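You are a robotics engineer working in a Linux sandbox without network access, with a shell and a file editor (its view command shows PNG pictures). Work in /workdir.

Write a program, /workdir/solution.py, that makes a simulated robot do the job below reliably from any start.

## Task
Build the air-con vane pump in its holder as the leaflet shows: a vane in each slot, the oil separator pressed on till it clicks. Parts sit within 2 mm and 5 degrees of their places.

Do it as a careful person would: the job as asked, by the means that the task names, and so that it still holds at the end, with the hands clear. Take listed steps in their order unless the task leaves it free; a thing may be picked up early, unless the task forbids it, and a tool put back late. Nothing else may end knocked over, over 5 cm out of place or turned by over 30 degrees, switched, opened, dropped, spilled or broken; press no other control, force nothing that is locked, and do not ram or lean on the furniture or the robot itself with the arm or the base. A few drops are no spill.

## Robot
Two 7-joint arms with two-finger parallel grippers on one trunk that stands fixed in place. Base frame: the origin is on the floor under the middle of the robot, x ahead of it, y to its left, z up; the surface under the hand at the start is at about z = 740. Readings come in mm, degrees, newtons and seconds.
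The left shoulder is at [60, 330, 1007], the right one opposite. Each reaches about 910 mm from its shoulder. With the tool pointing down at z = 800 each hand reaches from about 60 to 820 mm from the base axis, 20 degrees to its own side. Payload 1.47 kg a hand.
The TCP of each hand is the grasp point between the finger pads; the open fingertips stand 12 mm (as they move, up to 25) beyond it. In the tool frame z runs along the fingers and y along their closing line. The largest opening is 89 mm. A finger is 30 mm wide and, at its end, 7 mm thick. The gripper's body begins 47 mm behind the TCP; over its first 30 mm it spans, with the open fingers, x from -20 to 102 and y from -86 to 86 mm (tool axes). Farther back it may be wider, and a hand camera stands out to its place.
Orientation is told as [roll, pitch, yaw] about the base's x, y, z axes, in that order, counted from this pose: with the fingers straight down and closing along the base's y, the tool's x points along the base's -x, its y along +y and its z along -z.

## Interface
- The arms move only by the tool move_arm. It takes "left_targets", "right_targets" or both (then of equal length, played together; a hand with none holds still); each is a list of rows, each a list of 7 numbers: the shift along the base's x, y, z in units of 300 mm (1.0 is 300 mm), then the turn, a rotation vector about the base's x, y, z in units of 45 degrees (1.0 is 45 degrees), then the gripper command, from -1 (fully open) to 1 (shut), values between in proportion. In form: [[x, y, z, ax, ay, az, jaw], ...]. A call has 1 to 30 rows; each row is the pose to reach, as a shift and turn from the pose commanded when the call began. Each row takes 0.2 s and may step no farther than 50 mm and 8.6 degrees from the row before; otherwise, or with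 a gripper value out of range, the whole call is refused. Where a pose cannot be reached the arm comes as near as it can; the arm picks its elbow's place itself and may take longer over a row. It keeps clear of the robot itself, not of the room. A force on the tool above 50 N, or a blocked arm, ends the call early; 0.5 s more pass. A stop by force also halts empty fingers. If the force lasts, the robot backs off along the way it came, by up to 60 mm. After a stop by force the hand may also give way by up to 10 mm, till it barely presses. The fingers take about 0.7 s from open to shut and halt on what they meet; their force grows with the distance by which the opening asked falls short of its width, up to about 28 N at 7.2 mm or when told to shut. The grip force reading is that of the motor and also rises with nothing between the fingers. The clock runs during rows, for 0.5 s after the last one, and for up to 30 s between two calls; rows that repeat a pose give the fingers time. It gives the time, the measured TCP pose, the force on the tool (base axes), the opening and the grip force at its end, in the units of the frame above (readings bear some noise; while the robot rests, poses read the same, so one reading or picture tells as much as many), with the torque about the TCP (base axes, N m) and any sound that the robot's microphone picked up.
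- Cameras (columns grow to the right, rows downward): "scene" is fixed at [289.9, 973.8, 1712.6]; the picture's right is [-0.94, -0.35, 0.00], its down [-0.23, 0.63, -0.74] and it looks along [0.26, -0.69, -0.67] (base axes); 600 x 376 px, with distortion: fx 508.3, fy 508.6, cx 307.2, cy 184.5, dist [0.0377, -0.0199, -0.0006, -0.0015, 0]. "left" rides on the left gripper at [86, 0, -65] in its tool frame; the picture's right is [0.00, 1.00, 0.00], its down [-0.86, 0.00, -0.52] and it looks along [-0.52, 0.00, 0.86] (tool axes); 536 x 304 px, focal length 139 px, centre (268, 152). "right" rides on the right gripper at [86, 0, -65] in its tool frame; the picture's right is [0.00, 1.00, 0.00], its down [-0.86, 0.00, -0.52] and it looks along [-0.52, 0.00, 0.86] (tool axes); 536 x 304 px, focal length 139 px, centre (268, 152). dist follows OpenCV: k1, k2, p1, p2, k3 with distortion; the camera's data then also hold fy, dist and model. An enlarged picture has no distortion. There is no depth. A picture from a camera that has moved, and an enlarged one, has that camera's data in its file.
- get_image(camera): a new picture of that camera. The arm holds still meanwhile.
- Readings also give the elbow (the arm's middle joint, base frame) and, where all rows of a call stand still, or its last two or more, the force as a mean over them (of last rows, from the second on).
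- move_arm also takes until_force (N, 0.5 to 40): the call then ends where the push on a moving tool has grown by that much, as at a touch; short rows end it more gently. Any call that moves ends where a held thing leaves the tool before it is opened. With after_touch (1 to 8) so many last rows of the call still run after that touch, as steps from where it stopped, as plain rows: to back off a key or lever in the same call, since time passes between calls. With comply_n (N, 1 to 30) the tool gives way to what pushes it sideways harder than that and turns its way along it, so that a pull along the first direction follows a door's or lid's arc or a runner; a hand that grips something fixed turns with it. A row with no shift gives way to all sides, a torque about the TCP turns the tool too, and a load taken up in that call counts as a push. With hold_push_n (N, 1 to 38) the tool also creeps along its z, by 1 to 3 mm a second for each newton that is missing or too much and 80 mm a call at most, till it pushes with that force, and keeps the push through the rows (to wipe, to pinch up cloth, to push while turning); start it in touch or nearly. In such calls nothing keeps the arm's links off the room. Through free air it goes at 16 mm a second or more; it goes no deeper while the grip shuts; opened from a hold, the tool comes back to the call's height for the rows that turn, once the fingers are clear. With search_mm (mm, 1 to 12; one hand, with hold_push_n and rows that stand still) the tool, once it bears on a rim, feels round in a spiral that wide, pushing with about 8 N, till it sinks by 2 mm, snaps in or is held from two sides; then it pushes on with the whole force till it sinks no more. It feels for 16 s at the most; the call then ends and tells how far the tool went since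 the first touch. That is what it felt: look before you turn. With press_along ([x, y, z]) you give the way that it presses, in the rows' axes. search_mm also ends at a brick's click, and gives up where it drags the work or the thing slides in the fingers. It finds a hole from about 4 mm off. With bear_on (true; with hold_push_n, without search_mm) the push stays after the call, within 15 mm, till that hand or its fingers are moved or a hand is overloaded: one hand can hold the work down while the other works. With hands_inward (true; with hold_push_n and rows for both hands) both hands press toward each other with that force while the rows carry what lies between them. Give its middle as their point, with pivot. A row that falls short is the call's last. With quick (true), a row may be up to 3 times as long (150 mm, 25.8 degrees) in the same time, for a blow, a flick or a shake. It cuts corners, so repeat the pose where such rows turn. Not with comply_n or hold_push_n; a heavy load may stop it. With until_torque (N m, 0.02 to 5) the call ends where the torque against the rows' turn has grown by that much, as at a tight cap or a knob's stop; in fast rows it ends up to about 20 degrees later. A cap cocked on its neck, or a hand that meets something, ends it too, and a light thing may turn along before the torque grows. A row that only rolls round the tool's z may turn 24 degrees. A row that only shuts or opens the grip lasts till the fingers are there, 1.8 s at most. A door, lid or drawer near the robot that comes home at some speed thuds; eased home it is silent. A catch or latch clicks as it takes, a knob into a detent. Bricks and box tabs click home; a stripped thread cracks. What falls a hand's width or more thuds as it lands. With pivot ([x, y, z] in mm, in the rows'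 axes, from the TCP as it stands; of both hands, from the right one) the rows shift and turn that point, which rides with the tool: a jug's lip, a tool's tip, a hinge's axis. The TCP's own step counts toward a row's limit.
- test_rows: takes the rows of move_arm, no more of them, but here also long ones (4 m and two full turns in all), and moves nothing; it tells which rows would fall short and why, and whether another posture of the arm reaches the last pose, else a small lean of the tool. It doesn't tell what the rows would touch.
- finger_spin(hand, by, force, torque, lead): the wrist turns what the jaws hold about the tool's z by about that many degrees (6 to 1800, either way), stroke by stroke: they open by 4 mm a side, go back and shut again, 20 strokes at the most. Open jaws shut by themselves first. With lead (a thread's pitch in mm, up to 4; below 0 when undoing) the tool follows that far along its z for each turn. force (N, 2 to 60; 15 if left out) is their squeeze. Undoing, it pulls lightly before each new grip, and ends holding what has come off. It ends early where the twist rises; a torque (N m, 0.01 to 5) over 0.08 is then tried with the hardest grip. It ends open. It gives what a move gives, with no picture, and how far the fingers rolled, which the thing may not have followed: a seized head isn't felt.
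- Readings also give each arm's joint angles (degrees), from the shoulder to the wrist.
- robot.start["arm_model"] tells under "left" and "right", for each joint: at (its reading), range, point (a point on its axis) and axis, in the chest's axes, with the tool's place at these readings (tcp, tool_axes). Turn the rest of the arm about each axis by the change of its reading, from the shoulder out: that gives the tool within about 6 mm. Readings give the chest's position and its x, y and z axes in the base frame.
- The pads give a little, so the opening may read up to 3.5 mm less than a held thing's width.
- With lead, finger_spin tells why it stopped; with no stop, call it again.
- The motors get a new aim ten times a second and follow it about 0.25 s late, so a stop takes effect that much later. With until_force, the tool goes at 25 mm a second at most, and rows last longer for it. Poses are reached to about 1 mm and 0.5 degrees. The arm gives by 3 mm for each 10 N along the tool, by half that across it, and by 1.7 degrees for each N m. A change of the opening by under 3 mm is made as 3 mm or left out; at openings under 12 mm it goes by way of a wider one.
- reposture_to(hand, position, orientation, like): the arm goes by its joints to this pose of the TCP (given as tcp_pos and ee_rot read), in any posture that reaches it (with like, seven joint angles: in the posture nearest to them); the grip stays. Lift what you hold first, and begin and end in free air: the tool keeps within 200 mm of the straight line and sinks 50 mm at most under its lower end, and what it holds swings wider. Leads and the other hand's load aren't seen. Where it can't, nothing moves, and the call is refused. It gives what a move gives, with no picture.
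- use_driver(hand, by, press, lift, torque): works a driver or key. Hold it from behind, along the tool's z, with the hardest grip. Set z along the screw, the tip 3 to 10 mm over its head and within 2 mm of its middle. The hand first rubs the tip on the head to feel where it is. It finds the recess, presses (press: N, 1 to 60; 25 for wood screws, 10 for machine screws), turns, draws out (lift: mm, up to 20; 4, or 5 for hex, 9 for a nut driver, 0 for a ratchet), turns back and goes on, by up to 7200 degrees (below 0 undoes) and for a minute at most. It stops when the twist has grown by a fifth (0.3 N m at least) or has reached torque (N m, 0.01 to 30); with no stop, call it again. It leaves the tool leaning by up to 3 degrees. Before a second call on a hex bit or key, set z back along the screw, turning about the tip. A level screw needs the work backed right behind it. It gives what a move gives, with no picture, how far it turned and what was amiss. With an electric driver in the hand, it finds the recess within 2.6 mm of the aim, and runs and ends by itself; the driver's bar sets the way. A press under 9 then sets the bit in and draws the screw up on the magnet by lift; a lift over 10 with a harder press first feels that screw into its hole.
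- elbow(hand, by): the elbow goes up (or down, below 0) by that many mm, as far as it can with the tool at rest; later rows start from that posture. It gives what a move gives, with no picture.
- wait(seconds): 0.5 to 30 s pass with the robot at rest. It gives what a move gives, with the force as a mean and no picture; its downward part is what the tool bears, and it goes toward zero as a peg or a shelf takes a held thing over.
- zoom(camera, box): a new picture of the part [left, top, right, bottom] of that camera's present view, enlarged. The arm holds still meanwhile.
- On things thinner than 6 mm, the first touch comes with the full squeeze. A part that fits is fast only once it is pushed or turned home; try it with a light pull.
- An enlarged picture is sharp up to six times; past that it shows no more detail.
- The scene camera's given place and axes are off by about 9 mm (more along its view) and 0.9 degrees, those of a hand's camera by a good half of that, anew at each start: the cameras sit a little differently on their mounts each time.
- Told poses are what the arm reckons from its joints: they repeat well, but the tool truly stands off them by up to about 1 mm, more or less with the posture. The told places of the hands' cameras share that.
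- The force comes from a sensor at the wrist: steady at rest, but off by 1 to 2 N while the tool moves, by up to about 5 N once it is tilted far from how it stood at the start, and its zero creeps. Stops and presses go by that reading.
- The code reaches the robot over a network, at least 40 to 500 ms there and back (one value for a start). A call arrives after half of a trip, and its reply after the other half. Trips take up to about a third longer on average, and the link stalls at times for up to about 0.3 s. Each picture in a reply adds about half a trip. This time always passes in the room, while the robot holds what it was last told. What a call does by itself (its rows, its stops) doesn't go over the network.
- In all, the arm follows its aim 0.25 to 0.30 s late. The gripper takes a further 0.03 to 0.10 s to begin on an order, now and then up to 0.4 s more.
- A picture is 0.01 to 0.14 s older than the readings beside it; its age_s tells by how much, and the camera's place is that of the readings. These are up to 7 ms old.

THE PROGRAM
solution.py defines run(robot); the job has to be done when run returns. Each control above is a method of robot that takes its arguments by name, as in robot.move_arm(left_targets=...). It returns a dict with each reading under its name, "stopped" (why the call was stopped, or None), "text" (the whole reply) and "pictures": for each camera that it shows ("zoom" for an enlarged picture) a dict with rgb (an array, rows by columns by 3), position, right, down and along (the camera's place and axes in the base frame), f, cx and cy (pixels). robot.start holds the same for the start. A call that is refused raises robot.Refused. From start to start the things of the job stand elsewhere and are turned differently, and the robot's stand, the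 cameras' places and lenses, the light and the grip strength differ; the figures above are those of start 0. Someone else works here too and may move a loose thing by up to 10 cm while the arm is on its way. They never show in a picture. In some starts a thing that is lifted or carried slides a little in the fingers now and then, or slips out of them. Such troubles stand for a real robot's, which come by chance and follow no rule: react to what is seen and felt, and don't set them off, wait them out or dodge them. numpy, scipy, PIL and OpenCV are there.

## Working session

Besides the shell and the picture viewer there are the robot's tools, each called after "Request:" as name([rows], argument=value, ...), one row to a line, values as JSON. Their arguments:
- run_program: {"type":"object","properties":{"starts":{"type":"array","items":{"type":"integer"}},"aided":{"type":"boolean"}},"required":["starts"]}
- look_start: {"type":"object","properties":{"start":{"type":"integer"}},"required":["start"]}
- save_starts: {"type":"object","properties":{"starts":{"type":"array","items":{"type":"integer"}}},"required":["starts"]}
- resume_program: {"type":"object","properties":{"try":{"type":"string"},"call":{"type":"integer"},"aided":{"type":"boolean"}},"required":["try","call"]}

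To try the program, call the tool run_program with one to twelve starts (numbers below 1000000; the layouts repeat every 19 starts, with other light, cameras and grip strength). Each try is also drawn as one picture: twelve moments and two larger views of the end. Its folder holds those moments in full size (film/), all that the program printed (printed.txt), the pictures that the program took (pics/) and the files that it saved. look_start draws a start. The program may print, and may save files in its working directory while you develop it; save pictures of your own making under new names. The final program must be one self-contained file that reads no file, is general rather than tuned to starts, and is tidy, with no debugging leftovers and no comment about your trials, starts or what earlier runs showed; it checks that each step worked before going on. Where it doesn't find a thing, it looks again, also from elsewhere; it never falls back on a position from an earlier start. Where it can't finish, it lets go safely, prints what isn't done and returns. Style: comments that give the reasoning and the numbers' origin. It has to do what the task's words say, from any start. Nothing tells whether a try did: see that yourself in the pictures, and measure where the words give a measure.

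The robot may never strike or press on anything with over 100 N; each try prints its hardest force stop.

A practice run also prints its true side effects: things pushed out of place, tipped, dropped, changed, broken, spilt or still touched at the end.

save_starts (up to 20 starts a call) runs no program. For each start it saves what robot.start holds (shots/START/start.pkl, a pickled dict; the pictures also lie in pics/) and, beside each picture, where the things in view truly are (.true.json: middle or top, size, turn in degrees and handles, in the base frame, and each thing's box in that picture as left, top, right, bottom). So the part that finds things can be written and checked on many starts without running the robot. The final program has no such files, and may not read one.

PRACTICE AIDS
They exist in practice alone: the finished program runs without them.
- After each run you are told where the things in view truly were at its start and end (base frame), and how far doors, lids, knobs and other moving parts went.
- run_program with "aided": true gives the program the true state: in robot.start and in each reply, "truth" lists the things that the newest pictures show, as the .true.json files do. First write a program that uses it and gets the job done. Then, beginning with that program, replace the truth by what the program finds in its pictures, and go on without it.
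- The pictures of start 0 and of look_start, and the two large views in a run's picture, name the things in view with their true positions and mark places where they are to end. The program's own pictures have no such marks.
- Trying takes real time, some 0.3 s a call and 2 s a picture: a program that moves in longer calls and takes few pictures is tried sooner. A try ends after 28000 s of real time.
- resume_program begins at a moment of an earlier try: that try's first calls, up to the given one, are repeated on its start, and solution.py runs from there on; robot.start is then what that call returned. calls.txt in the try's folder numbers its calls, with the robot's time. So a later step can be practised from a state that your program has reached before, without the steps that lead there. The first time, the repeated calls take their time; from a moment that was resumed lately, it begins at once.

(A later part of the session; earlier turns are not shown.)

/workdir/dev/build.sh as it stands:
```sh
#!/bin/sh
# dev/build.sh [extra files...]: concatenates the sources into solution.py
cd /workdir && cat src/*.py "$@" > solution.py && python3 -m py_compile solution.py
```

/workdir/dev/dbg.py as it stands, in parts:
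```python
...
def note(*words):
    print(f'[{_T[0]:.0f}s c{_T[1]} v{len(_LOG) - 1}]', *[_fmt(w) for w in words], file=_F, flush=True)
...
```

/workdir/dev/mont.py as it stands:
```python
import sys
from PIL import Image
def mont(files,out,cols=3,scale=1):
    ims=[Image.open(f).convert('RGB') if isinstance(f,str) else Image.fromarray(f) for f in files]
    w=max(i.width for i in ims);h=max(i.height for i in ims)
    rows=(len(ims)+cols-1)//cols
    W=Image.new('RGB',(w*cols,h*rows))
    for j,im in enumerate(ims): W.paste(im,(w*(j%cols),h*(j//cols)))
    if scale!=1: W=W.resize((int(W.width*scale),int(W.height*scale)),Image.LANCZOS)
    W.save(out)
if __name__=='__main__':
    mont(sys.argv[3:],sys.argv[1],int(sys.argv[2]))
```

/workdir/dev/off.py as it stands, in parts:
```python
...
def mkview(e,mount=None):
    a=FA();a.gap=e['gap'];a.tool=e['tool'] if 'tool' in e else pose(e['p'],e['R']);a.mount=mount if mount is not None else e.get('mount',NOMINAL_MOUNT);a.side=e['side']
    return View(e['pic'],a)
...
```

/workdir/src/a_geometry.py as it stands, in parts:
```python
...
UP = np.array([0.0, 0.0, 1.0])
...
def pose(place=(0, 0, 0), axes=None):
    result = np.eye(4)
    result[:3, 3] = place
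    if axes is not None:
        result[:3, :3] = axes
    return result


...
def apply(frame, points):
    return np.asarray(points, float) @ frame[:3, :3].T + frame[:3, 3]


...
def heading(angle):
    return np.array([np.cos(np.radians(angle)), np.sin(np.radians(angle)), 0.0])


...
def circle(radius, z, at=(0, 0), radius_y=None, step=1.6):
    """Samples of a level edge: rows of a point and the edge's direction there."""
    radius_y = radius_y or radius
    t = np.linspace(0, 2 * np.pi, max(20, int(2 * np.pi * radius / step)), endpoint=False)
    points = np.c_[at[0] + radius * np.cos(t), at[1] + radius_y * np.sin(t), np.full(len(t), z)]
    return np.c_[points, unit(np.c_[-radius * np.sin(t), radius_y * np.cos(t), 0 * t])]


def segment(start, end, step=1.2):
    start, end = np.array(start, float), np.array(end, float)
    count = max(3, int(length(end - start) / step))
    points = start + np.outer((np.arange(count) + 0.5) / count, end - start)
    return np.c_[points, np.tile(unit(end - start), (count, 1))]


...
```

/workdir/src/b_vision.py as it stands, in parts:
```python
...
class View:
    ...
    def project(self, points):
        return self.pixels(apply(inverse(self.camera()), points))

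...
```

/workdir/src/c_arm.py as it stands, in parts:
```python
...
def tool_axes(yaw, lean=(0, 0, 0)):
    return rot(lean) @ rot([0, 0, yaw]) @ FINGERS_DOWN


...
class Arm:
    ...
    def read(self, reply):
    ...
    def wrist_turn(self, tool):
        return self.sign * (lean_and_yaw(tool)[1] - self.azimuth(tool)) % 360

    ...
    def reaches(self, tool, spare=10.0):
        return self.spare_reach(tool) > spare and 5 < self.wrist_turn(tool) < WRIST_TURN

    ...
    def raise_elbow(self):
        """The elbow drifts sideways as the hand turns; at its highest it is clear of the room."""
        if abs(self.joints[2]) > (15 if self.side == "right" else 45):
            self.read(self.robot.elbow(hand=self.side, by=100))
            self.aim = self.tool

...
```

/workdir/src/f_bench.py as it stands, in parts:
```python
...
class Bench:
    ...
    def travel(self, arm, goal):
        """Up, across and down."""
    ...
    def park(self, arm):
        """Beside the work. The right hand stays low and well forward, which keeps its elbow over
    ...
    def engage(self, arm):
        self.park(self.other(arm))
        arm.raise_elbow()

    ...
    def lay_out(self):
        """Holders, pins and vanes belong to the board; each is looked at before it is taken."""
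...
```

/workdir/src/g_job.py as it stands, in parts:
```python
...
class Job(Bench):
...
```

View /workdir/start0/pics/000_scene.png

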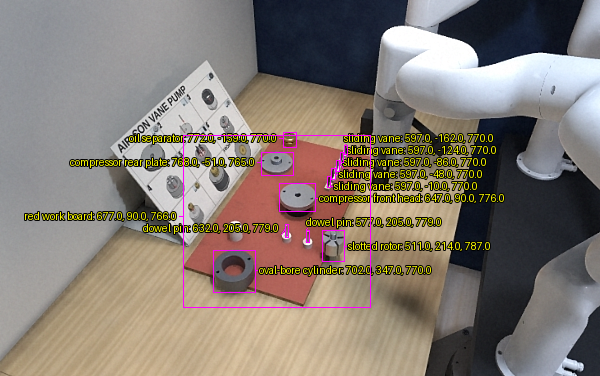

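```bash
cd /workdir; ls runs | tail -8; cat runs/012_start42/log.txt | grep -v "press \|calib\|patch" | cut -c1-200 | head -150
```

```text
010_start0
011_start0
012_start39
012_start40
012_start42
012_start43
012_start45
012_start47
[36s c23 v8] mount left [-4.74  4.23  2.82] [-0.32 -0.28  0.4 ] [697.11  90.42 798.03] 0.09 0.88 [-0.03 -0.04] 0.25
[62s c43 v14] mount right [ 9.65  1.05 -8.01] [-0.06  0.07 -0.14] [697.72  90.19 797.88] -0.07 0.88 [-0.04 -0.06] 0.77
[91s c60 v20] plan dowel pin 1 left [-6.46  0.   63.72] 8.00 0
[96s c63 v21] measure dowel pin 1 [681.51 205.33 751.87] [-0.01 -0.02 -0.07] 0.78
[105s c71 v21] gripped dowel pin 1 5.60 6 [ 0.2 -0.2  0. ]
[107s c72 v21] lifted 5.60 [ 0.3  0.2 -0.1] [-0.01  0.03  0.01]
[111s c75 v22] in hand [ 0.31  0.21  0.03 -0.19  0.02 -0.  ] 0.49 5.60 [ 0.1  0.2 -0.5]
[111s c75 v22] ends [0.82 0.73]
[114s c78 v23] pump [-0.83  0.5   0.03  0.    0.    0.03] 0.77
[119s c82 v23] down [0.93 0.08 6.98 0.22 0.02 0.1 ] [ 1.1 -1.  -0.2] [-0.09 -0.07  0.03] short 6.98
[126s c88 v24] pump [-0.47 -0.01 -0.    0.    0.    0.32] 0.79
[126s c88 v24] inspect dowel pin 1 [0.09 0.29 2.92 0.05 0.03 0.  ] 0.66
[130s c92 v24] touch [ 0.54 -0.09  6.45  0.02 -0.31  0.03]
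[147s c101 v24] pressed [ 6.45  5.85  5.55  4.85  3.85  2.95  1.65 -1.15 -1.15] 0
[150s c105 v25] pump [ 0.16  0.25 -0.03  0.    0.    0.11] 0.80
[150s c105 v25] inspect dowel pin 1 [-0.94  0.43 -0.51  0.61  2.25 -0.  ] 0.68
[150s c105 v25] plan dowel pin 2 left [ 0.    0.   61.87] 0.00 0
[154s c108 v26] measure dowel pin 2 [626.75 205.74 751.86] [-0.08 -0.21 -0.07] 0.80
[163s c116 v26] gripped dowel pin 2 6.10 6 [ 0.2  0.  -0.1]
[165s c117 v26] lifted 6.10 [ 0.1  0.2 -0.3] [-0.04  0.02  0.02]
[168s c120 v27] in hand [ 0.38  0.19  0.02  0.02  0.1  -0.  ] 0.56 6.10 [ 0.1  0.3 -0.5]
[168s c120 v27] ends [0.92 0.96]
[172s c123 v28] pump [ 0.13  0.07  0.01  0.    0.   -0.08] 0.61
[176s c127 v28] down [ 0.92 -0.72  7.41 -0.08 -0.19  0.11] [ 1.9 -0.6 -0.9] [-0.09 -0.13  0.01] short 7.41
[183s c133 v29] pump [-0.11  0.07  0.04  0.    0.   -0.17] 0.65
[183s c133 v29] inspect dowel pin 2 [-0.2  -0.04  6.    0.05  0.34  0.  ] 0.79
[189s c138 v29] touch [ 0.48 -0.39  6.55 -0.35  0.2  -0.2 ]
[205s c147 v29] pressed [ 6.55  6.15  5.95  5.15  4.25  3.35 -0.15 -0.85 -0.85] 0
[209s c151 v30] pump [ 0.05 -0.11 -0.03  0.    0.   -0.01] 0.67
[209s c151 v30] inspect dowel pin 2 [-0.34 -0.13 -0.08 -0.1   0.65 -0.  ] 0.78
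[212s c154 v31] measure cylinder [559.89  34.23 749.07] [-13.24  -5.1  132.72] 0.87
[212s c154 v31] plan cylinder left [ -0.   -35.28  38.17] 0.00 0
[217s c157 v32] measure cylinder [559.88  34.47 748.91] [-12.99  -5.02 132.43] 0.77
[225s c163 v32] gripped cylinder 21.60 21.45 [ 0.2  0.5 -0.5]
[227s c164 v32] lifted 21.60 [-0.1  0.6 -4.4] [ 0.01 -0.11  0.  ]
[231s c167 v33] in hand [-0.72 -0.13  0.05  0.43 -0.02 -0.11] 0.67 21.60 [ 0.2  0.  -4.5]
[231s c167 v33] free [-0.88 -0.1   0.13  0.4  -0.13 -0.01] 0.66
[233s c169 v34] pump [-0.11 -0.47  0.02  0.    0.    0.17] 0.67
[240s c173 v34] down [ 0.47 -0.03  0.33  0.03 -0.18  0.02] [-2.8  0.7  1.5] [ 0.19 -0.02  0.01] short 0.33
[246s c178 v35] pump [ 0.54 -0.04 -0.02  0.    0.   -0.59] 0.77
[246s c178 v35] inspect cylinder [ 0.1   0.05  0.16  0.09 -0.25 -0.3 ] 0.83
[250s c181 v36] measure rotor [563.88 267.39 740.58] [ 0.   -0.    2.96] 0.70
[250s c181 v36] plan rotor left [ -9.     0.   103.16] 0.00 0
[256s c182 v36] TROUBLE the left arm didn't get there: it fell short
[258s c185 v37] measure rotor [563.91 267.41 740.38] [-0.   -0.    2.91] 0.67
[258s c185 v37] plan rotor left [ -9.     0.   103.16] 0.00 0
[265s c188 v38] measure rotor [563.72 267.62 740.17] [-0.   -0.    3.01] 0.75
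[275s c196 v38] gripped rotor 14.10 14 [0.2 0.2 0.2]
[277s c197 v38] lifted 14.10 [ 0.2  0.1 -5.8] [-0.02  0.06  0.02]
[281s c200 v39] in hand [ 0.13  0.09 -0.12 -0.1   0.44 -0.13] 0.66 14.10 [ 0.1  0.2 -5.4]
[281s c200 v39] free [ 0.75  0.15 -0.41 -0.12  0.81  0.43] 0.67
[285s c203 v40] pump [ 0.32  0.3  -0.04  0.    0.    0.14] 0.71
[291s c207 v40] down [-0.25  0.31  0.03 -0.07 -0.22 -0.12] [-1.9  1.2 -0.2] [-0.05  0.08  0.03] short 0.03
[296s c212 v41] pump [ 0.01  0.13  0.06  0.    0.   -0.06] 0.74
[296s c212 v41] inspect rotor [-0.02  0.06  0.56  0.05  0.1  -0.28] 0.68
[296s c212 v41] plan vane 1 left [-2.56  0.   50.6 ] 8.00 24
[304s c215 v42] measure vane 1 [647.52  -9.19 751.95] [-0.39 -0.47 89.58] 0.93
[313s c223 v42] gripped vane 1 4.00 4 [ 0.   0.4 -0.4]
[315s c224 v42] lifted 4.00 [ 0.1  0.2 -0.5] [-0.04  0.02  0.02]
[320s c227 v43] in hand [-0.4  -0.08 -0.04  0.31  0.08  0.  ] 0.51 4.00 [ 0.1  0.5 -0.4]
[320s c227 v43] ends [0.   0.88]
[328s c231 v44] side [ 1.25 -0.03 -0.44  0.    0.   -0.08]
[328s c231 v44] slid [-0.13 -0.06 -1.09  0.31  0.69  0.01] 0.57
[331s c234 v45] pump [-0.09 -0.14 -0.02  0.    0.    0.1 ] 0.76
[331s c234 v45] rotor [ 0.05 -0.05  0.   -0.    0.    0.22] 0.62
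[336s c238 v45] down [ 0.15  0.34 21.48  0.09 -0.04 -0.03] [-0.1  0.3 -0.2] [-0.07 -0.01  0.01] short -0.52
[337s c239 v45] inward -0.41
[337s c240 v45] inward -1.74
[343s c245 v46] pump [-0.1  -0.02  0.02  0.    0.   -0.12] 0.72
[343s c245 v46] rotor [ 0.01  0.07  0.   -0.    0.    0.14] 0.66
[343s c245 v46] inspect vane 1 [-0.06  0.14  1.66  0.09 -0.03 -0.  ] 0.84
[343s c245 v46] plan vane 2 left [ 6.    0.   48.75] 0.00 14
[353s c248 v47] measure vane 2 [647.45 -47.46 751.95] [-0.26 -0.37 89.3 ] 0.90
[362s c256 v47] gripped vane 2 4.00 4 [0.5 0.3 0. ]
[363s c257 v47] lifted 4.00 [ 0.5  0.2 -0.5] [-0.03  0.06  0.02]
[368s c260 v48] in hand [-0.51 -0.08 -0.03  0.29  0.07 -0.  ] 0.60 4.00 [-0.2  0.1 -0.2]
[368s c260 v48] ends [1.   0.84]
[371s c263 v49] pump [ 0.88  0.22 -0.03  0.    0.   -0.01] 0.63
[371s c263 v49] rotor [-0.1   0.02  0.    0.   -0.   -0.51] 0.47
[375s c267 v49] down [ 0.6  -0.71 34.53  0.17  0.49  0.27] [ 0.3  0.1 -0.2] [-0.01  0.04  0.02] short 20.53
[376s c268 v49] TROUBLE the vane 2 doesn't go in
[380s c271 v50] in hand [-0.05  0.26  0.02 -0.23 -0.01 -0.  ] 0.62 4.00 [-0.1  0.2 -0.3]
[380s c271 v50] ends [0.99 0.85]
[390s c275 v51] side [ 0.2  -0.22  0.23  0.    0.   -0.12]
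[390s c275 v51] slid [-0.01  0.29 -0.55 -0.34 -0.47  0.  ] 0.69
[394s c278 v52] pump [-0.12  0.04 -0.03  0.    0.    0.07] 0.62
[394s c278 v52] rotor [-0.12 -0.03  0.    0.    0.    0.02] 0.52
[399s c282 v52] down [ 0.04  0.35 15.66  0.27  0.34  0.16] [ 0.   0.1 -0.1] [-0.02  0.01  0.02] short -0.34
[400s c283 v52] inward 0.18
[400s c284 v52] inward -1.92
[406s c289 v53] pump [ 0.04 -0.32  0.07  0.    0.   -0.1 ] 0.64
[406s c289 v53] rotor [-0.18  0.01  0.   -0.   -0.    0.09] 0.56
[406s c289 v53] inspect vane 2 [-0.08  0.04 -0.07 -0.03 -0.04  0.  ] 0.69
[406s c289 v53] plan vane 3 left [ 9.44  0.   50.6 ] 8.00 14
[413s c292 v54] measure vane 3 [647.29 -85.21 751.94] [-0.25 -0.45 89.73] 0.86
[422s c300 v54] gripped vane 3 4.00 4 [ 0.1  0.5 -0.2]
[423s c301 v54] lifted 4.00 [ 0.2  0.6 -0.3] [-0.1   0.05  0.02]
[428s c304 v55] in hand [-0.7   0.06 -0.07 -0.09  0.05 -0.  ] 0.65 4.00 [-0.1  0.5 -0.5]
[428s c304 v55] ends [1.   0.89]
[431s c307 v56] pump [-0.26  0.2   0.04  0.    0.   -0.07] 0.70
[431s c307 v56] rotor [-0.01 -0.03  0.    0.    0.    0.08] 0.61
[436s c311 v56] down [-0.06  0.18 13.79 -0.13  0.43  0.19] [ 0.1  0.4 -0.3] [-0.06  0.03  0.03] short -0.21
[437s c312 v56] inward -1.74
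[442s c317 v57] pump [0.01 0.01 0.05 0.   0.   0.15] 0.68
[442s c317 v57] rotor [-0.03 -0.02  0.    0.    0.    0.2 ] 0.56
[442s c317 v57] inspect vane 3 [ 0.07 -0.01  0.01  0.    0.    0.  ] 0.63
[442s c317 v57] plan vane 4 right [-5.32  0.   51.93] 16.00 26
[454s c321 v58] measure vane 4 [ 647.89 -124.04  751.96] [-1.04 -0.64 89.84] 0.76
[464s c329 v58] gripped vane 4 4.00 4 [-0.2 -0.3 -1.3]
[465s c330 v58] lifted 4.00 [-0.4  0.2 -1.1] [ 0.   -0.05  0.01]
[471s c333 v59] in hand [-0.04  0.18  0.01 -0.81 -0.18 -0.  ] 0.65 4.00 [-0.3  0.2 -0.7]
[471s c333 v59] ends [0.99 0.92]
[474s c336 v60] pump [ 0.45 -0.59  0.09  0.    0.   -0.47] 0.65
[474s c336 v60] rotor [ 0.05  0.05  0.   -0.    0.   -0.6 ] 0.57
[478s c340 v60] down [ 0.37  0.32 25.86  0.1   0.03 -0.37] [-0.1 -0.2 -0.4] [-0.02 -0.02  0.03] short -0.14
[479s c341 v60] inward -1.36
[484s c346 v61] pump [ 0.06 -0.    0.    0.    0.   -0.05] 0.64
[484s c346 v61] rotor [-0.03  0.1   0.   -0.    0.    0.24] 0.51
[484s c346 v61] inspect vane 4 [-0.13  0.07  0.08  0.09  0.02 -0.  ] 0.68
[484s c346 v61] plan vane 5 right [-8.62  0.   52.94] 32.00 22
[497s c350 v62] measure vane 5 [ 647.15 -162.32  751.87] [ 1.1   0.16 90.  ] 0.81
[503s c355 v62] gripped vane 5 4.00 4 [ 0.  -0.2 -0.8]
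[505s c356 v62] lifted 4.00 [-0.3 -0.1 -1.2] [ 0.09 -0.03  0.  ]
[509s c359 v63] in hand [-0.55 -0.13 -0.03  0.02 -0.    0.  ] 0.83 4.00 [-0.1 -0.2 -1.1]
[509s c359 v63] ends [1.   0.99]
[513s c362 v64] pump [ 0.04 -0.06 -0.13  0.    0.    0.09] 0.59
[513s c362 v64] rotor [ 0.   -0.02  0.   -0.    0.   -0.15] 0.31
[517s c366 v64] down [ 0.04  0.06 21.75  0.16  0.47  0.01] [ 0.  -0.3 -1.1] [ 0.1  -0.01  0.02] short -0.25
[518s c367 v64] inward -0.19
[519s c368 v64] inward -3.32
[524s c373 v65] pump [-0.28  0.03 -0.04  0.    0.    0.15] 0.57
[524s c373 v65] rotor [-0.03 -0.15  0.    0.    0.    0.09] 0.45
[524s c373 v65] inspect vane 5 [-0.02 -0.14  1.14 -0.   -0.05 -0.  ] 0.90
[529s c376 v66] measure rear plate [730.58 -76.7  752.1 ] [ 0.    0.   23.97] 0.94
[529s c376 v66] plan rear plate right [ 0.42  0.11 42.41] 24.00 0
[536s c379 v67] measure rear plate [730.64 -77.01 752.28] [ 0.  -0.  24.2] 0.89
[546s c387 v67] gripped rear plate 30.70 32 [-0.7 -0.4  0.4]
[547s c388 v67] lifted 30.70 [ 0.5 -0.1 -3.4] [0.03 0.02 0.05]
[552s c391 v68] in hand [ 0.6  -0.05  0.12 -0.11 -0.11  0.34] 0.86 30.70 [ 0.5 -0.3 -3.7]
[552s c391 v68] free [ 0.52 -0.05  0.21 -0.14 -0.22  0.34] 0.86
[553s c393 v69] pump [-0.17  0.13  0.03  0.    0.   -0.33] 0.59
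[553s c393 v69] rotor [-0.15  0.1   0.    0.    0.    0.27] 0.56
[560s c398 v69] down [ 0.15  0.4   5.53  0.05 -0.39 -0.21] [ 0.1 -0.3 -3.2] [0.   0.   0.04] short 5.53
[561s c399 v69] TROUBLE the rear plate doesn't go in
[564s c402 v70] in hand [-0.34  0.04 -0.04 -0.08 -0.2  -0.68] 0.66 30.70 [ 0.6  0.  -3.6]
[564s c402 v70] free [-0.69 -0.01 -0.46  0.02 -2.35 -0.46] 0.89
[564s c402 v70] slid
[566s c404 v71] pump [ 0.33 -0.03 -0.03  0.    0.   -0.01] 0.66
[566s c404 v71] rotor [ 0.01 -0.07  0.    0.    0.   -0.15] 0.60
[573s c409 v71] down [-0.13 -0.01 14.71 -0.06  0.05  0.11] [ 0.4 -0.1 -3.3] [0.   0.01 0.04] short 14.71
```

```bash
cd /workdir; ls runs/012_start39; grep -v "press \|calib" runs/012_start39/log.txt | cut -c1-220 | sed -n '14,60p'; cat runs/012_start39/printed.txt | tail -5
```

```text
calls.txt
film
film.png
log.pkl
log.txt
pics
printed.txt
solution.py
truth.pkl
[150s c80 v24] pump [-0.35  0.81 -0.06  0.    0.    0.08] 0.70
[157s c84 v24] down [ 0.83 -0.38  6.67  0.1  -0.16 -0.04] [ 0.9  0.4 -1.6] [-0.11 -0.06 -0.01] short 6.67
[165s c90 v25] pump [-0.46 -0.11 -0.17  0.    0.    0.15] 0.74
[165s c90 v25] inspect dowel pin 1 [-0.15  0.05  2.92  0.24  0.29  0.  ] 0.77
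[173s c95 v25] touch [ 0.22 -0.51  6.24 -0.11  0.34  0.05]
[188s c102 v25] pressed [ 6.24  6.04  5.64  4.34  2.54 -0.56 -0.56] 0
[193s c106 v26] pump [ 0.07 -0.14 -0.13  0.    0.    0.04] 0.78
[193s c106 v26] inspect dowel pin 1 [-0.81  0.32 -0.36  0.32  1.92  0.  ] 0.76
[193s c106 v26] plan dowel pin 2 left [ 0.    0.   61.87] 0.00 0
[198s c109 v27] measure dowel pin 2 [627.37 205.47 751.94] [-0.08 -0.25 -0.04] 0.76
[210s c117 v27] gripped dowel pin 2 5.60 6 [-0.2  0.4 -0.1]
[212s c118 v27] lifted 5.60 [ 0.   0.4 -0.4] [-0.06  0.01  0.  ]
[216s c119 v27]    # move_arm heard: thud
[216s c119 v27] TROUBLE the dowel pin 2 has slipped out of the fingers
[217s c120 v27]    # move_arm stopped in row 1 (left hand): the held thing left the tool; the commanded pose is now the measured one
[217s c120 v27] search the left arm didn't get there: stopped in row 1 (left hand): the held thing left the tool; the commanded pose is now the measured one
[229s c126 v29] patch [573.    93.22 780.  ] 60 (0.24 [554.04 107.58 754.91] 89.39 ['dowel pin 2'])
[249s c136 v32] patch [555.7  126.95 780.  ] 116 (0.53 [555.64 110.55 743.31] 87.68 ['dowel pin 2'])
[254s c139 v33] measure dowel pin 2 [528.75 119.04 742.54] [75.2  58.4  58.86] 0.50
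[254s c139 v33] TROUBLE no hand can take the dowel pin 2 as it lies
[261s c142 v34] measure dowel pin 2 [528.83 118.5  741.49] [73.04 59.77 61.46] 0.40
[261s c142 v34] TROUBLE the dowel pin 2 isn't where it was
[268s c147 v36] patch [552.85 113.83 780.  ] 145 (0.51 [555.33 112.2  742.98] 90.91 ['dowel pin 2'])
[273s c150 v37] measure dowel pin 2 [581.44 107.84 743.29] [ 64.67 -79.38 -76.67] 0.44
[273s c150 v37] TROUBLE no hand can take the dowel pin 2 as it lies
[273s c150 v37] Traceback (most recent call last): |   File "solution.py", line 1648, in run |     _run(_Rob(robot)) |     ~~~~^^^^^^^^^^^^^ |   File "solution.py", line 1601, in run |     Job(robot).build() |     ~~~~~~
[273s c150 v37] end; cpu 48.95 elbow min y -352.00
    ~~~~~~~~~~^^^^^^
  File "solution.py", line 1355, in fetch
    raise Trouble(f"no hand can take the {part.name} as it lies")
<run_path>.Trouble: no hand can take the dowel pin 2 as it lies
```

```bash
cd /workdir; python3 dev/show.py 012_start39 26-37 raw c4
```

```text
(no output)
```

View /workdir/dev/a.png

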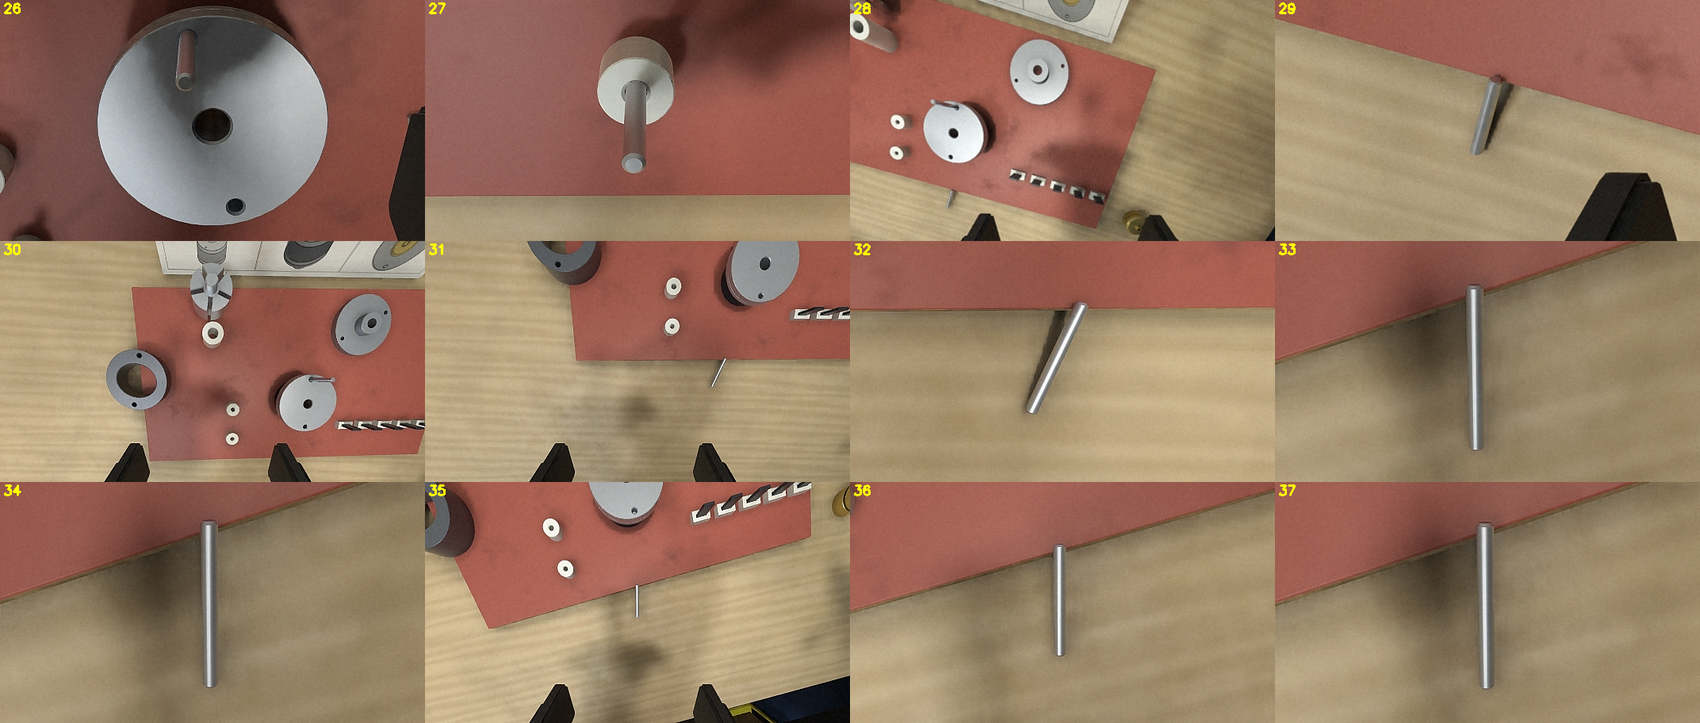

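```bash
cd /workdir; for s in 39 40 42 43 45 47; do echo == $s; grep "calib\|mount" runs/012_start$s/log.txt | cut -c1-170; done
```

```text
== 39
[17s c7 v3] calib left [701.44  94.51 789.53] 0.90
[22s c10 v4] calib left [697.41  96.42 797.48] 0.90
[28s c13 v5] calib left [698.12  90.12 798.17] 0.93
[33s c16 v6] calib left [697.57  90.61 798.16] 0.94
[39s c19 v7] calib left [697.79  90.43 797.99] 0.90
[42s c21 v8] mount left [ 3.13  2.18 -8.23] [-0.11  0.5  -0.19] [697.69  90.64 797.86] 0.18 0.93 [-0.04 -0.01] 0.26
[53s c26 v9] calib right [702.84  87.19 805.36] 0.87
[58s c29 v10] calib right [701.77  86.74 797.89] 0.92
[64s c33 v11] calib right [700.32  88.24 798.12] 0.83
[70s c37 v12] calib right [698.21  89.7  798.31] 0.84
[76s c41 v13] calib right [697.72  89.56 798.27] 0.88
[79s c43 v14] mount right [ 0.48 -5.51  7.3 ] [ 0.04 -0.33 -0.7 ] [697.64  89.58 797.99] -0.04 0.87 [-0.05 -0.  ] 0.82
== 40
[21s c10 v3] calib left [599.89  89.71 784.1 ] 0.86
[27s c13 v4] calib left [597.4   93.05 797.24] 0.84
[33s c16 v5] calib left [597.03  90.12 798.11] 0.86
[39s c19 v6] calib left [596.85  90.16 797.99] 0.80
[46s c22 v7] calib left [597.18  90.37 797.91] 0.84
[48s c24 v8] mount left [  2.38   1.67 -13.71] [0.14 0.07 0.12] [597.01  90.18 797.79] -0.02 0.88 [0.03 0.01] 0.71
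[59s c30 v9] calib right [597.73  91.09 798.83] 0.88
[65s c34 v10] calib right [597.8   89.86 797.38] 0.86
[72s c38 v11] calib right [596.91  92.96 798.19] 0.85
[78s c42 v12] calib right [596.74  91.46 798.01] 0.83
[85s c46 v13] calib right [597.28  91.42 798.14] 0.88
[88s c48 v14] mount right [-2.15 -0.23  0.71] [0.12 0.88 0.37] [597.01  91.27 798.  ] -0.13 0.89 [ 0.01 -0.  ] 0.38
== 42
[17s c9 v3] calib left [698.79  83.08 800.87] 0.91
[21s c12 v4] calib left [704.83  88.06 797.67] 0.84
[26s c15 v5] calib left [696.69  90.62 798.31] 0.85
[30s c18 v6] calib left [697.03  90.45 798.22] 0.84
[35s c21 v7] calib left [697.02  90.53 798.22] 0.83
[36s c23 v8] mount left [-4.74  4.23  2.82] [-0.32 -0.28  0.4 ] [697.11  90.42 798.03] 0.09 0.88 [-0.03 -0.04] 0.25
[45s c28 v9] calib right [691.68  82.18 789.97] 0.85
[50s c32 v10] calib right [691.69  82.27 797.6 ] 0.87
[54s c35 v11] calib right [688.23  91.95 797.92] 0.84
[57s c38 v12] calib right [697.62  89.93 797.64] 0.86
[61s c41 v13] calib right [697.78  90.04 798.14] 0.87
[62s c43 v14] mount right [ 9.65  1.05 -8.01] [-0.06  0.07 -0.14] [697.72  90.19 797.88] -0.07 0.88 [-0.04 -0.06] 0.77
== 43
[19s c9 v3] calib left [648.44 -10.96 793.69] 0.88
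[24s c12 v4] calib left [646.84 -11.81 797.59] 0.91
[30s c15 v5] calib left [647.48 -10.05 798.03] 0.91
[34s c18 v6] calib left [647.09 -10.09 797.78] 0.92
[40s c21 v7] calib left [647.29  -9.85 797.96] 0.87
[42s c23 v8] mount left [-0.4  -0.6  -4.36] [0.26 0.17 0.73] [647.11 -10.15 797.92] -1.45 0.91 [-0.04 -0.  ] -1.50
[53s c28 v9] calib right [648.79 -10.55 800.16] 0.86
[58s c31 v10] calib right [647.75 -11.54 797.78] 0.82
[64s c35 v11] calib right [647.67  -9.59 798.46] 0.84
[71s c39 v12] calib right [647.66  -9.92 798.11] 0.86
[78s c43 v13] calib right [647.59 -10.01 798.49] 0.87
[80s c45 v14] mount right [ 0.56 -1.31  2.23] [-0.17  0.22  0.49] [647.51  -9.96 798.05] -0.13 0.88 [-0.02  0.02] 0.68
== 45
[17s c9 v3] calib left [596.5  -55.21 789.45] 0.88
[21s c12 v4] calib left [592.69 -57.66 797.58] 0.89
[26s c15 v5] calib left [596.92 -60.39 798.36] 0.89
[30s c18 v6] calib left [596.95 -59.8  798.61] 0.88
[36s c21 v7] calib left [596.98 -59.94 797.92] 0.90
[37s c23 v8] mount left [ 2.49 -4.39 -8.21] [-0.19  0.18 -0.5 ] [596.99 -59.88 797.89] 0.19 0.90 [-0.04  0.04] 0.78
[47s c28 v9] calib right [606.87 -59.89 791.99] 0.77
[52s c31 v10] calib right [597.04 -69.48 797.62] 0.81
[57s c34 v11] calib right [597.24 -59.17 797.9 ] 0.82
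[63s c38 v12] calib right [596.77 -59.61 797.52] 0.80
[69s c42 v13] calib right [597.3  -59.29 798.02] 0.83
[71s c44 v14] mount right [ 8.5  -1.29 -6.02] [0.29 0.27 0.16] [597.16 -59.49 797.88] -0.03 0.85 [-0.04  0.01] 0.71
== 47
[19s c10 v3] calib left [693.1  138.19 800.46] 0.78
[24s c13 v4] calib left [694.17 142.45 797.57] 0.79
[29s c16 v5] calib left [695.41 139.13 797.98] 0.80
[33s c19 v6] calib left [695.72 139.15 797.75] 0.81
[38s c22 v7] calib left [695.49 139.29 798.09] 0.78
[39s c24 v8] mount left [2.49 1.05 2.14] [-0.51 -0.4  -0.58] [695.74 139.46 798.03] 0.33 0.83 [-0.03 -0.02] 0.60
[48s c29 v9] calib right [696.54 136.78 792.23] 0.91
[54s c33 v10] calib right [693.13 139.66 797.14] 0.96
[58s c37 v11] calib right [696.21 140.52 797.86] 0.97
[62s c41 v12] calib right [696.65 140.83 797.94] 0.96
[66s c44 v13] calib right [696.74 140.79 797.63] 0.97
[67s c46 v14] mount right [ 3.55  4.91 -3.71] [ 0.36 -0.    0.03] [696.92 140.94 796.98] 0.04 0.96 [-0.01 -0.02] 0.92
```

```bash
cd /workdir; cat > dev/fing.py <<'E'
exec(open('/workdir/dev/off.py').read())
ims=[]
for r,i in (('012_start43',8),('012_start39',8),('012_start47',14),('012_start40',14)):
    L=pickle.load(open(f'runs/{r}/log.pkl','rb'));e=L[i]
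    m=[x['mount'] for x in L[i+1:] if x['side']==e['side']][0]
    v=mkview(e,m);k=3
    im=cv2.resize((255*(v.rgb/255.)**.6).astype(np.uint8),None,fx=k,fy=k,interpolation=cv2.INTER_CUBIC)
    f=np.vstack([segment([15, y, -4], [15, y, 8], 1) for y in (-51.4, 51.4)])
    for p in v.project(apply(v.tool,f[:,:3])): cv2.circle(im,tuple(np.round((p+.5)*k*16-8).astype(int)),14,(0,255,0),-1,cv2.LINE_AA,4)
    ims.append(np.hstack([im[150:750,:400],im[150:750,-400:]]))
cv2.imwrite('dev/a.png',np.vstack([np.hstack(ims[:2]),np.hstack(ims[2:])])[...,::-1])
E
python3 dev/fing.py
```

```text
(no output)
```

View /workdir/dev/a.png

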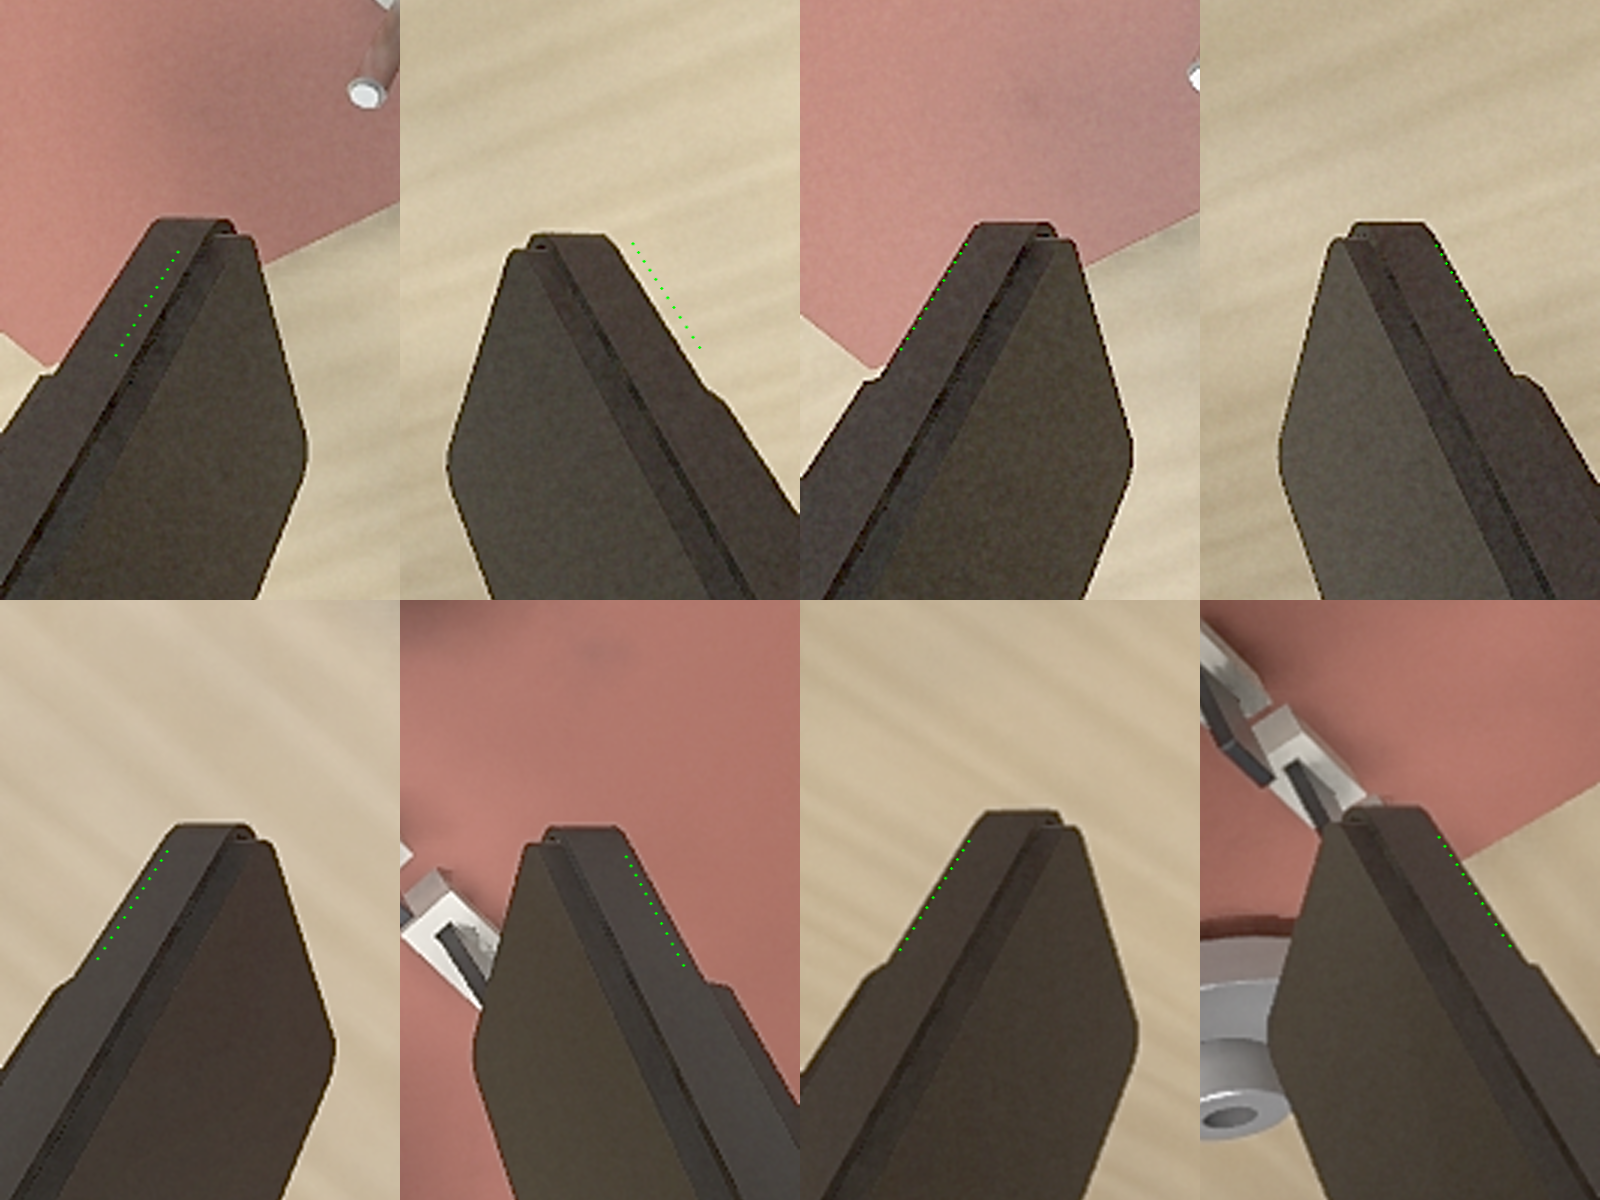

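```bash
cd /workdir; python3 dev/crop.py 012_start42 0.7 2 46:130,20,410,300 53:130,20,410,300 57:130,20,410,300 61:130,20,410,300 65:130,20,410,300 69:130,20,410,300
```

```text
(no output)
```

View /workdir/dev/a.png

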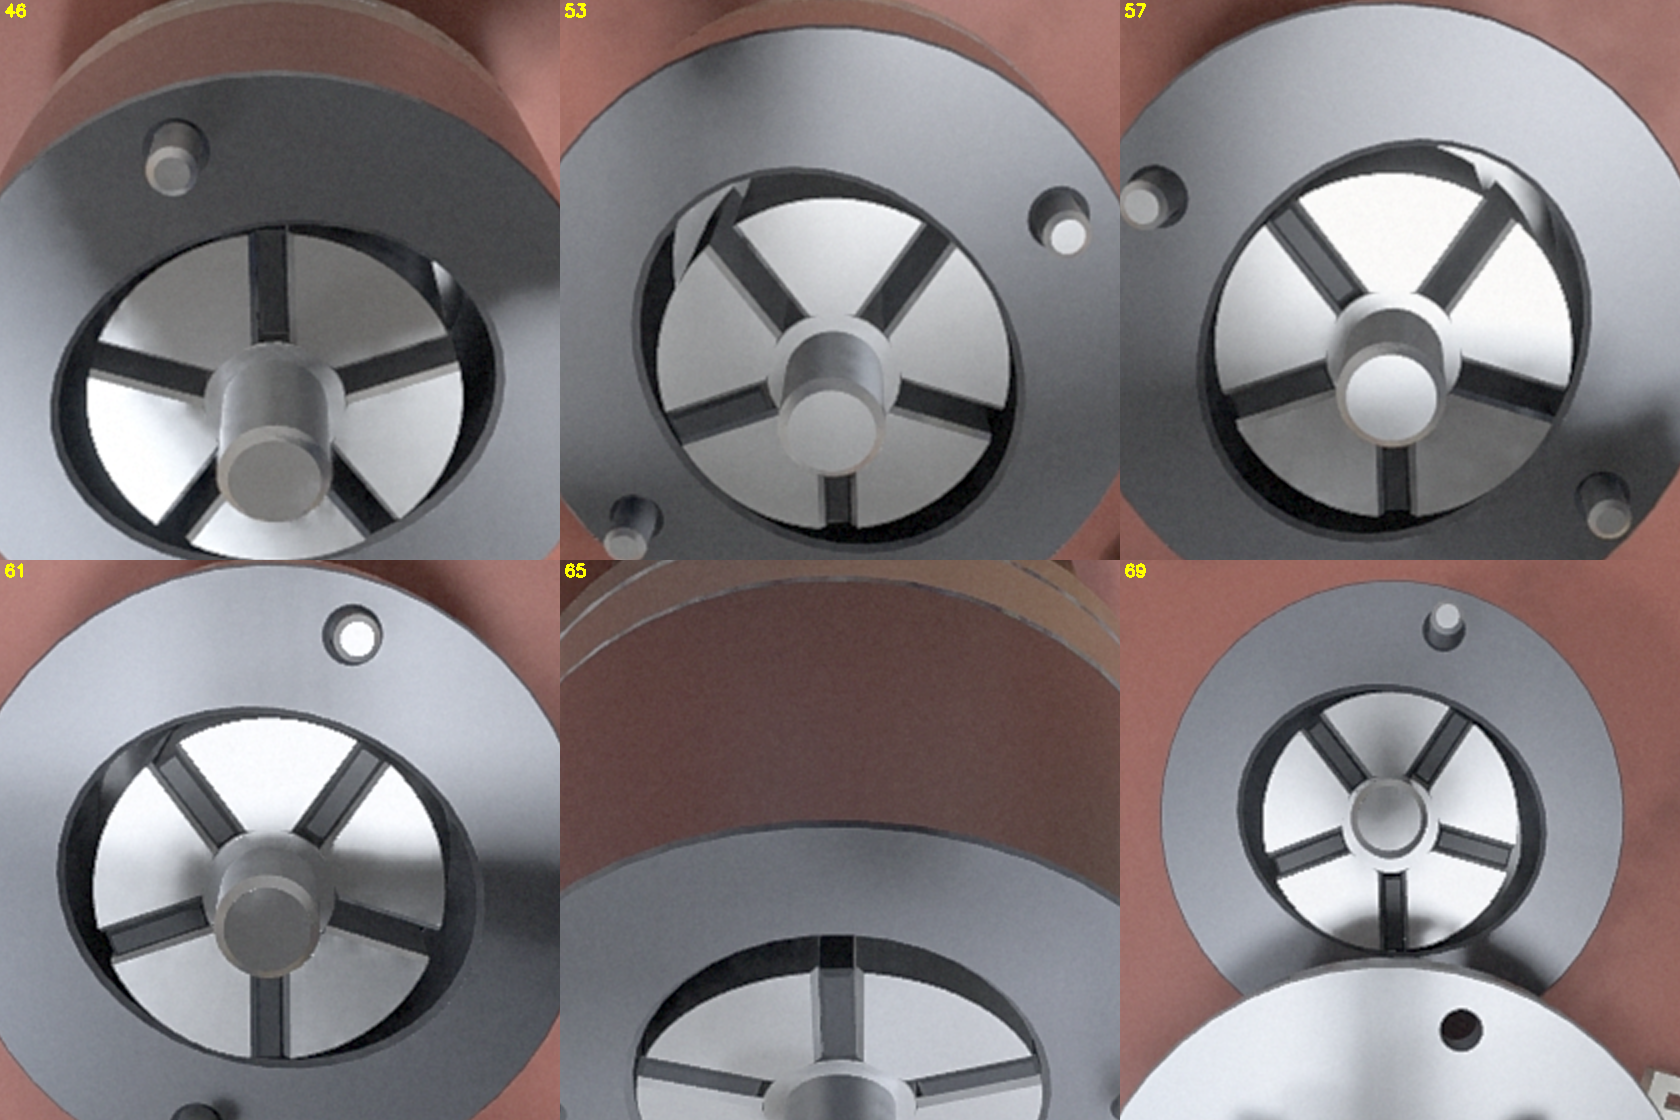

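```bash
cd /workdir; cat > dev/x1.py <<'E'

def _run(robot):
    j = Job(robot); j.right.raise_elbow()
    j.head.pose = pose([647, 90, 798]); j.lay_out()
    for arm in j.arms: j.park(arm)
    for arm in j.arms:
        for lean, yaws, head in ((45, (0, 45, 90, 135, 180, 225, 270, 315), 90), (70, (90, 270), 90), (88, (90, 270), 90), (60, (90, 0, 180, 270), 65)):
            for yaw in yaws:
                way = heading(-arm.sign * head)
                tool = pose([450, 40, 920], tool_axes(arm.sign * yaw, lean * np.cross(way, UP)))
                if not arm.reaches(tool):
                    note(arm.side, lean, yaw, 'no', arm.wrist_turn(tool)); continue
                j.engage(arm)
                try:
                    j.travel(arm, tool); ok = 'ok'
                except Exception as e:
                    ok = str(e)[:60]
                r = robot.wait(seconds=0.5)
                note(arm.side, lean, yaw, head, ok, 'turn', arm.wrist_turn(tool), 'j', arm.joints.round(), 'elb', np.round(r[arm.side + '_elbow']), 'F', arm.force)
                try: j.park(arm)
                except Exception as e: note('park', e)
E
dev/build.sh dev/dbg.py dev/x1.py
```

```text
(no output)
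```

Request:
run_program(starts=[0])

```text
start 0: the program ran to its end; ended at 393 s after 138 calls; force stops 0; side effects: none; picture: runs/013_start0/film.png
truly, at the start (base frame, mm): dowel pin middle [577.0, 205.0, 779.0], turned -90.0 degrees; dowel pin middle [632.0, 205.0, 779.0], turned -90.0 degrees; oval-bore cylinder middle [702.0, 347.0, 770.0], turned -40.0 degrees; slotted rotor middle [511.0, 214.0, 787.0], turned -9.0 degrees; sliding vane middle [597.0, -10.0, 770.0], turned -90.0 degrees; sliding vane middle [597.0, -48.0, 770.0], turned -90.0 degrees; sliding vane middle [597.0, -86.0, 770.0], turned -90.0 degrees; sliding vane middle [597.0, -124.0, 770.0], turned -90.0 degrees; sliding vane middle [597.0, -162.0, 770.0], turned -90.0 degrees; compressor rear plate middle [768.0, -51.0, 765.0], turned 105.0 degrees; oil separator middle [772.0, -159.0, 770.0], turned -172.0 degrees; compressor front head middle [647.0, 90.0, 776.0], turned -90.0 degrees; red work board middle [677.0, 90.0, 766.0], turned -90.0 degrees
truly, at the end (base frame, mm): dowel pin middle [577.0, 205.0, 779.0], turned -90.0 degrees; dowel pin middle [632.0, 205.0, 779.0], turned -90.0 degrees; oval-bore cylinder middle [702.0, 347.0, 770.0], turned -40.0 degrees; slotted rotor middle [511.0, 214.0, 787.0], turned -9.0 degrees; sliding vane middle [597.0, -10.0, 770.0], turned -90.0 degrees; sliding vane middle [597.0, -48.0, 770.0], turned -90.0 degrees; sliding vane middle [597.0, -86.0, 770.0], turned -90.0 degrees; sliding vane middle [597.0, -124.0, 770.0], turned -90.0 degrees; sliding vane middle [597.0, -162.0, 770.0], turned -90.0 degrees; compressor rear plate middle [768.0, -51.0, 765.0], turned 105.0 degrees; oil separator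 middle [772.0, -159.0, 770.0], turned -172.0 degrees; compressor front head middle [647.0, 90.0, 776.0], turned -90.0 degrees; red work board middle [677.0, 90.0, 766.0], turned -90.0 degrees; yellow patch lead middle [605.0, 840.0, 742.0]
```

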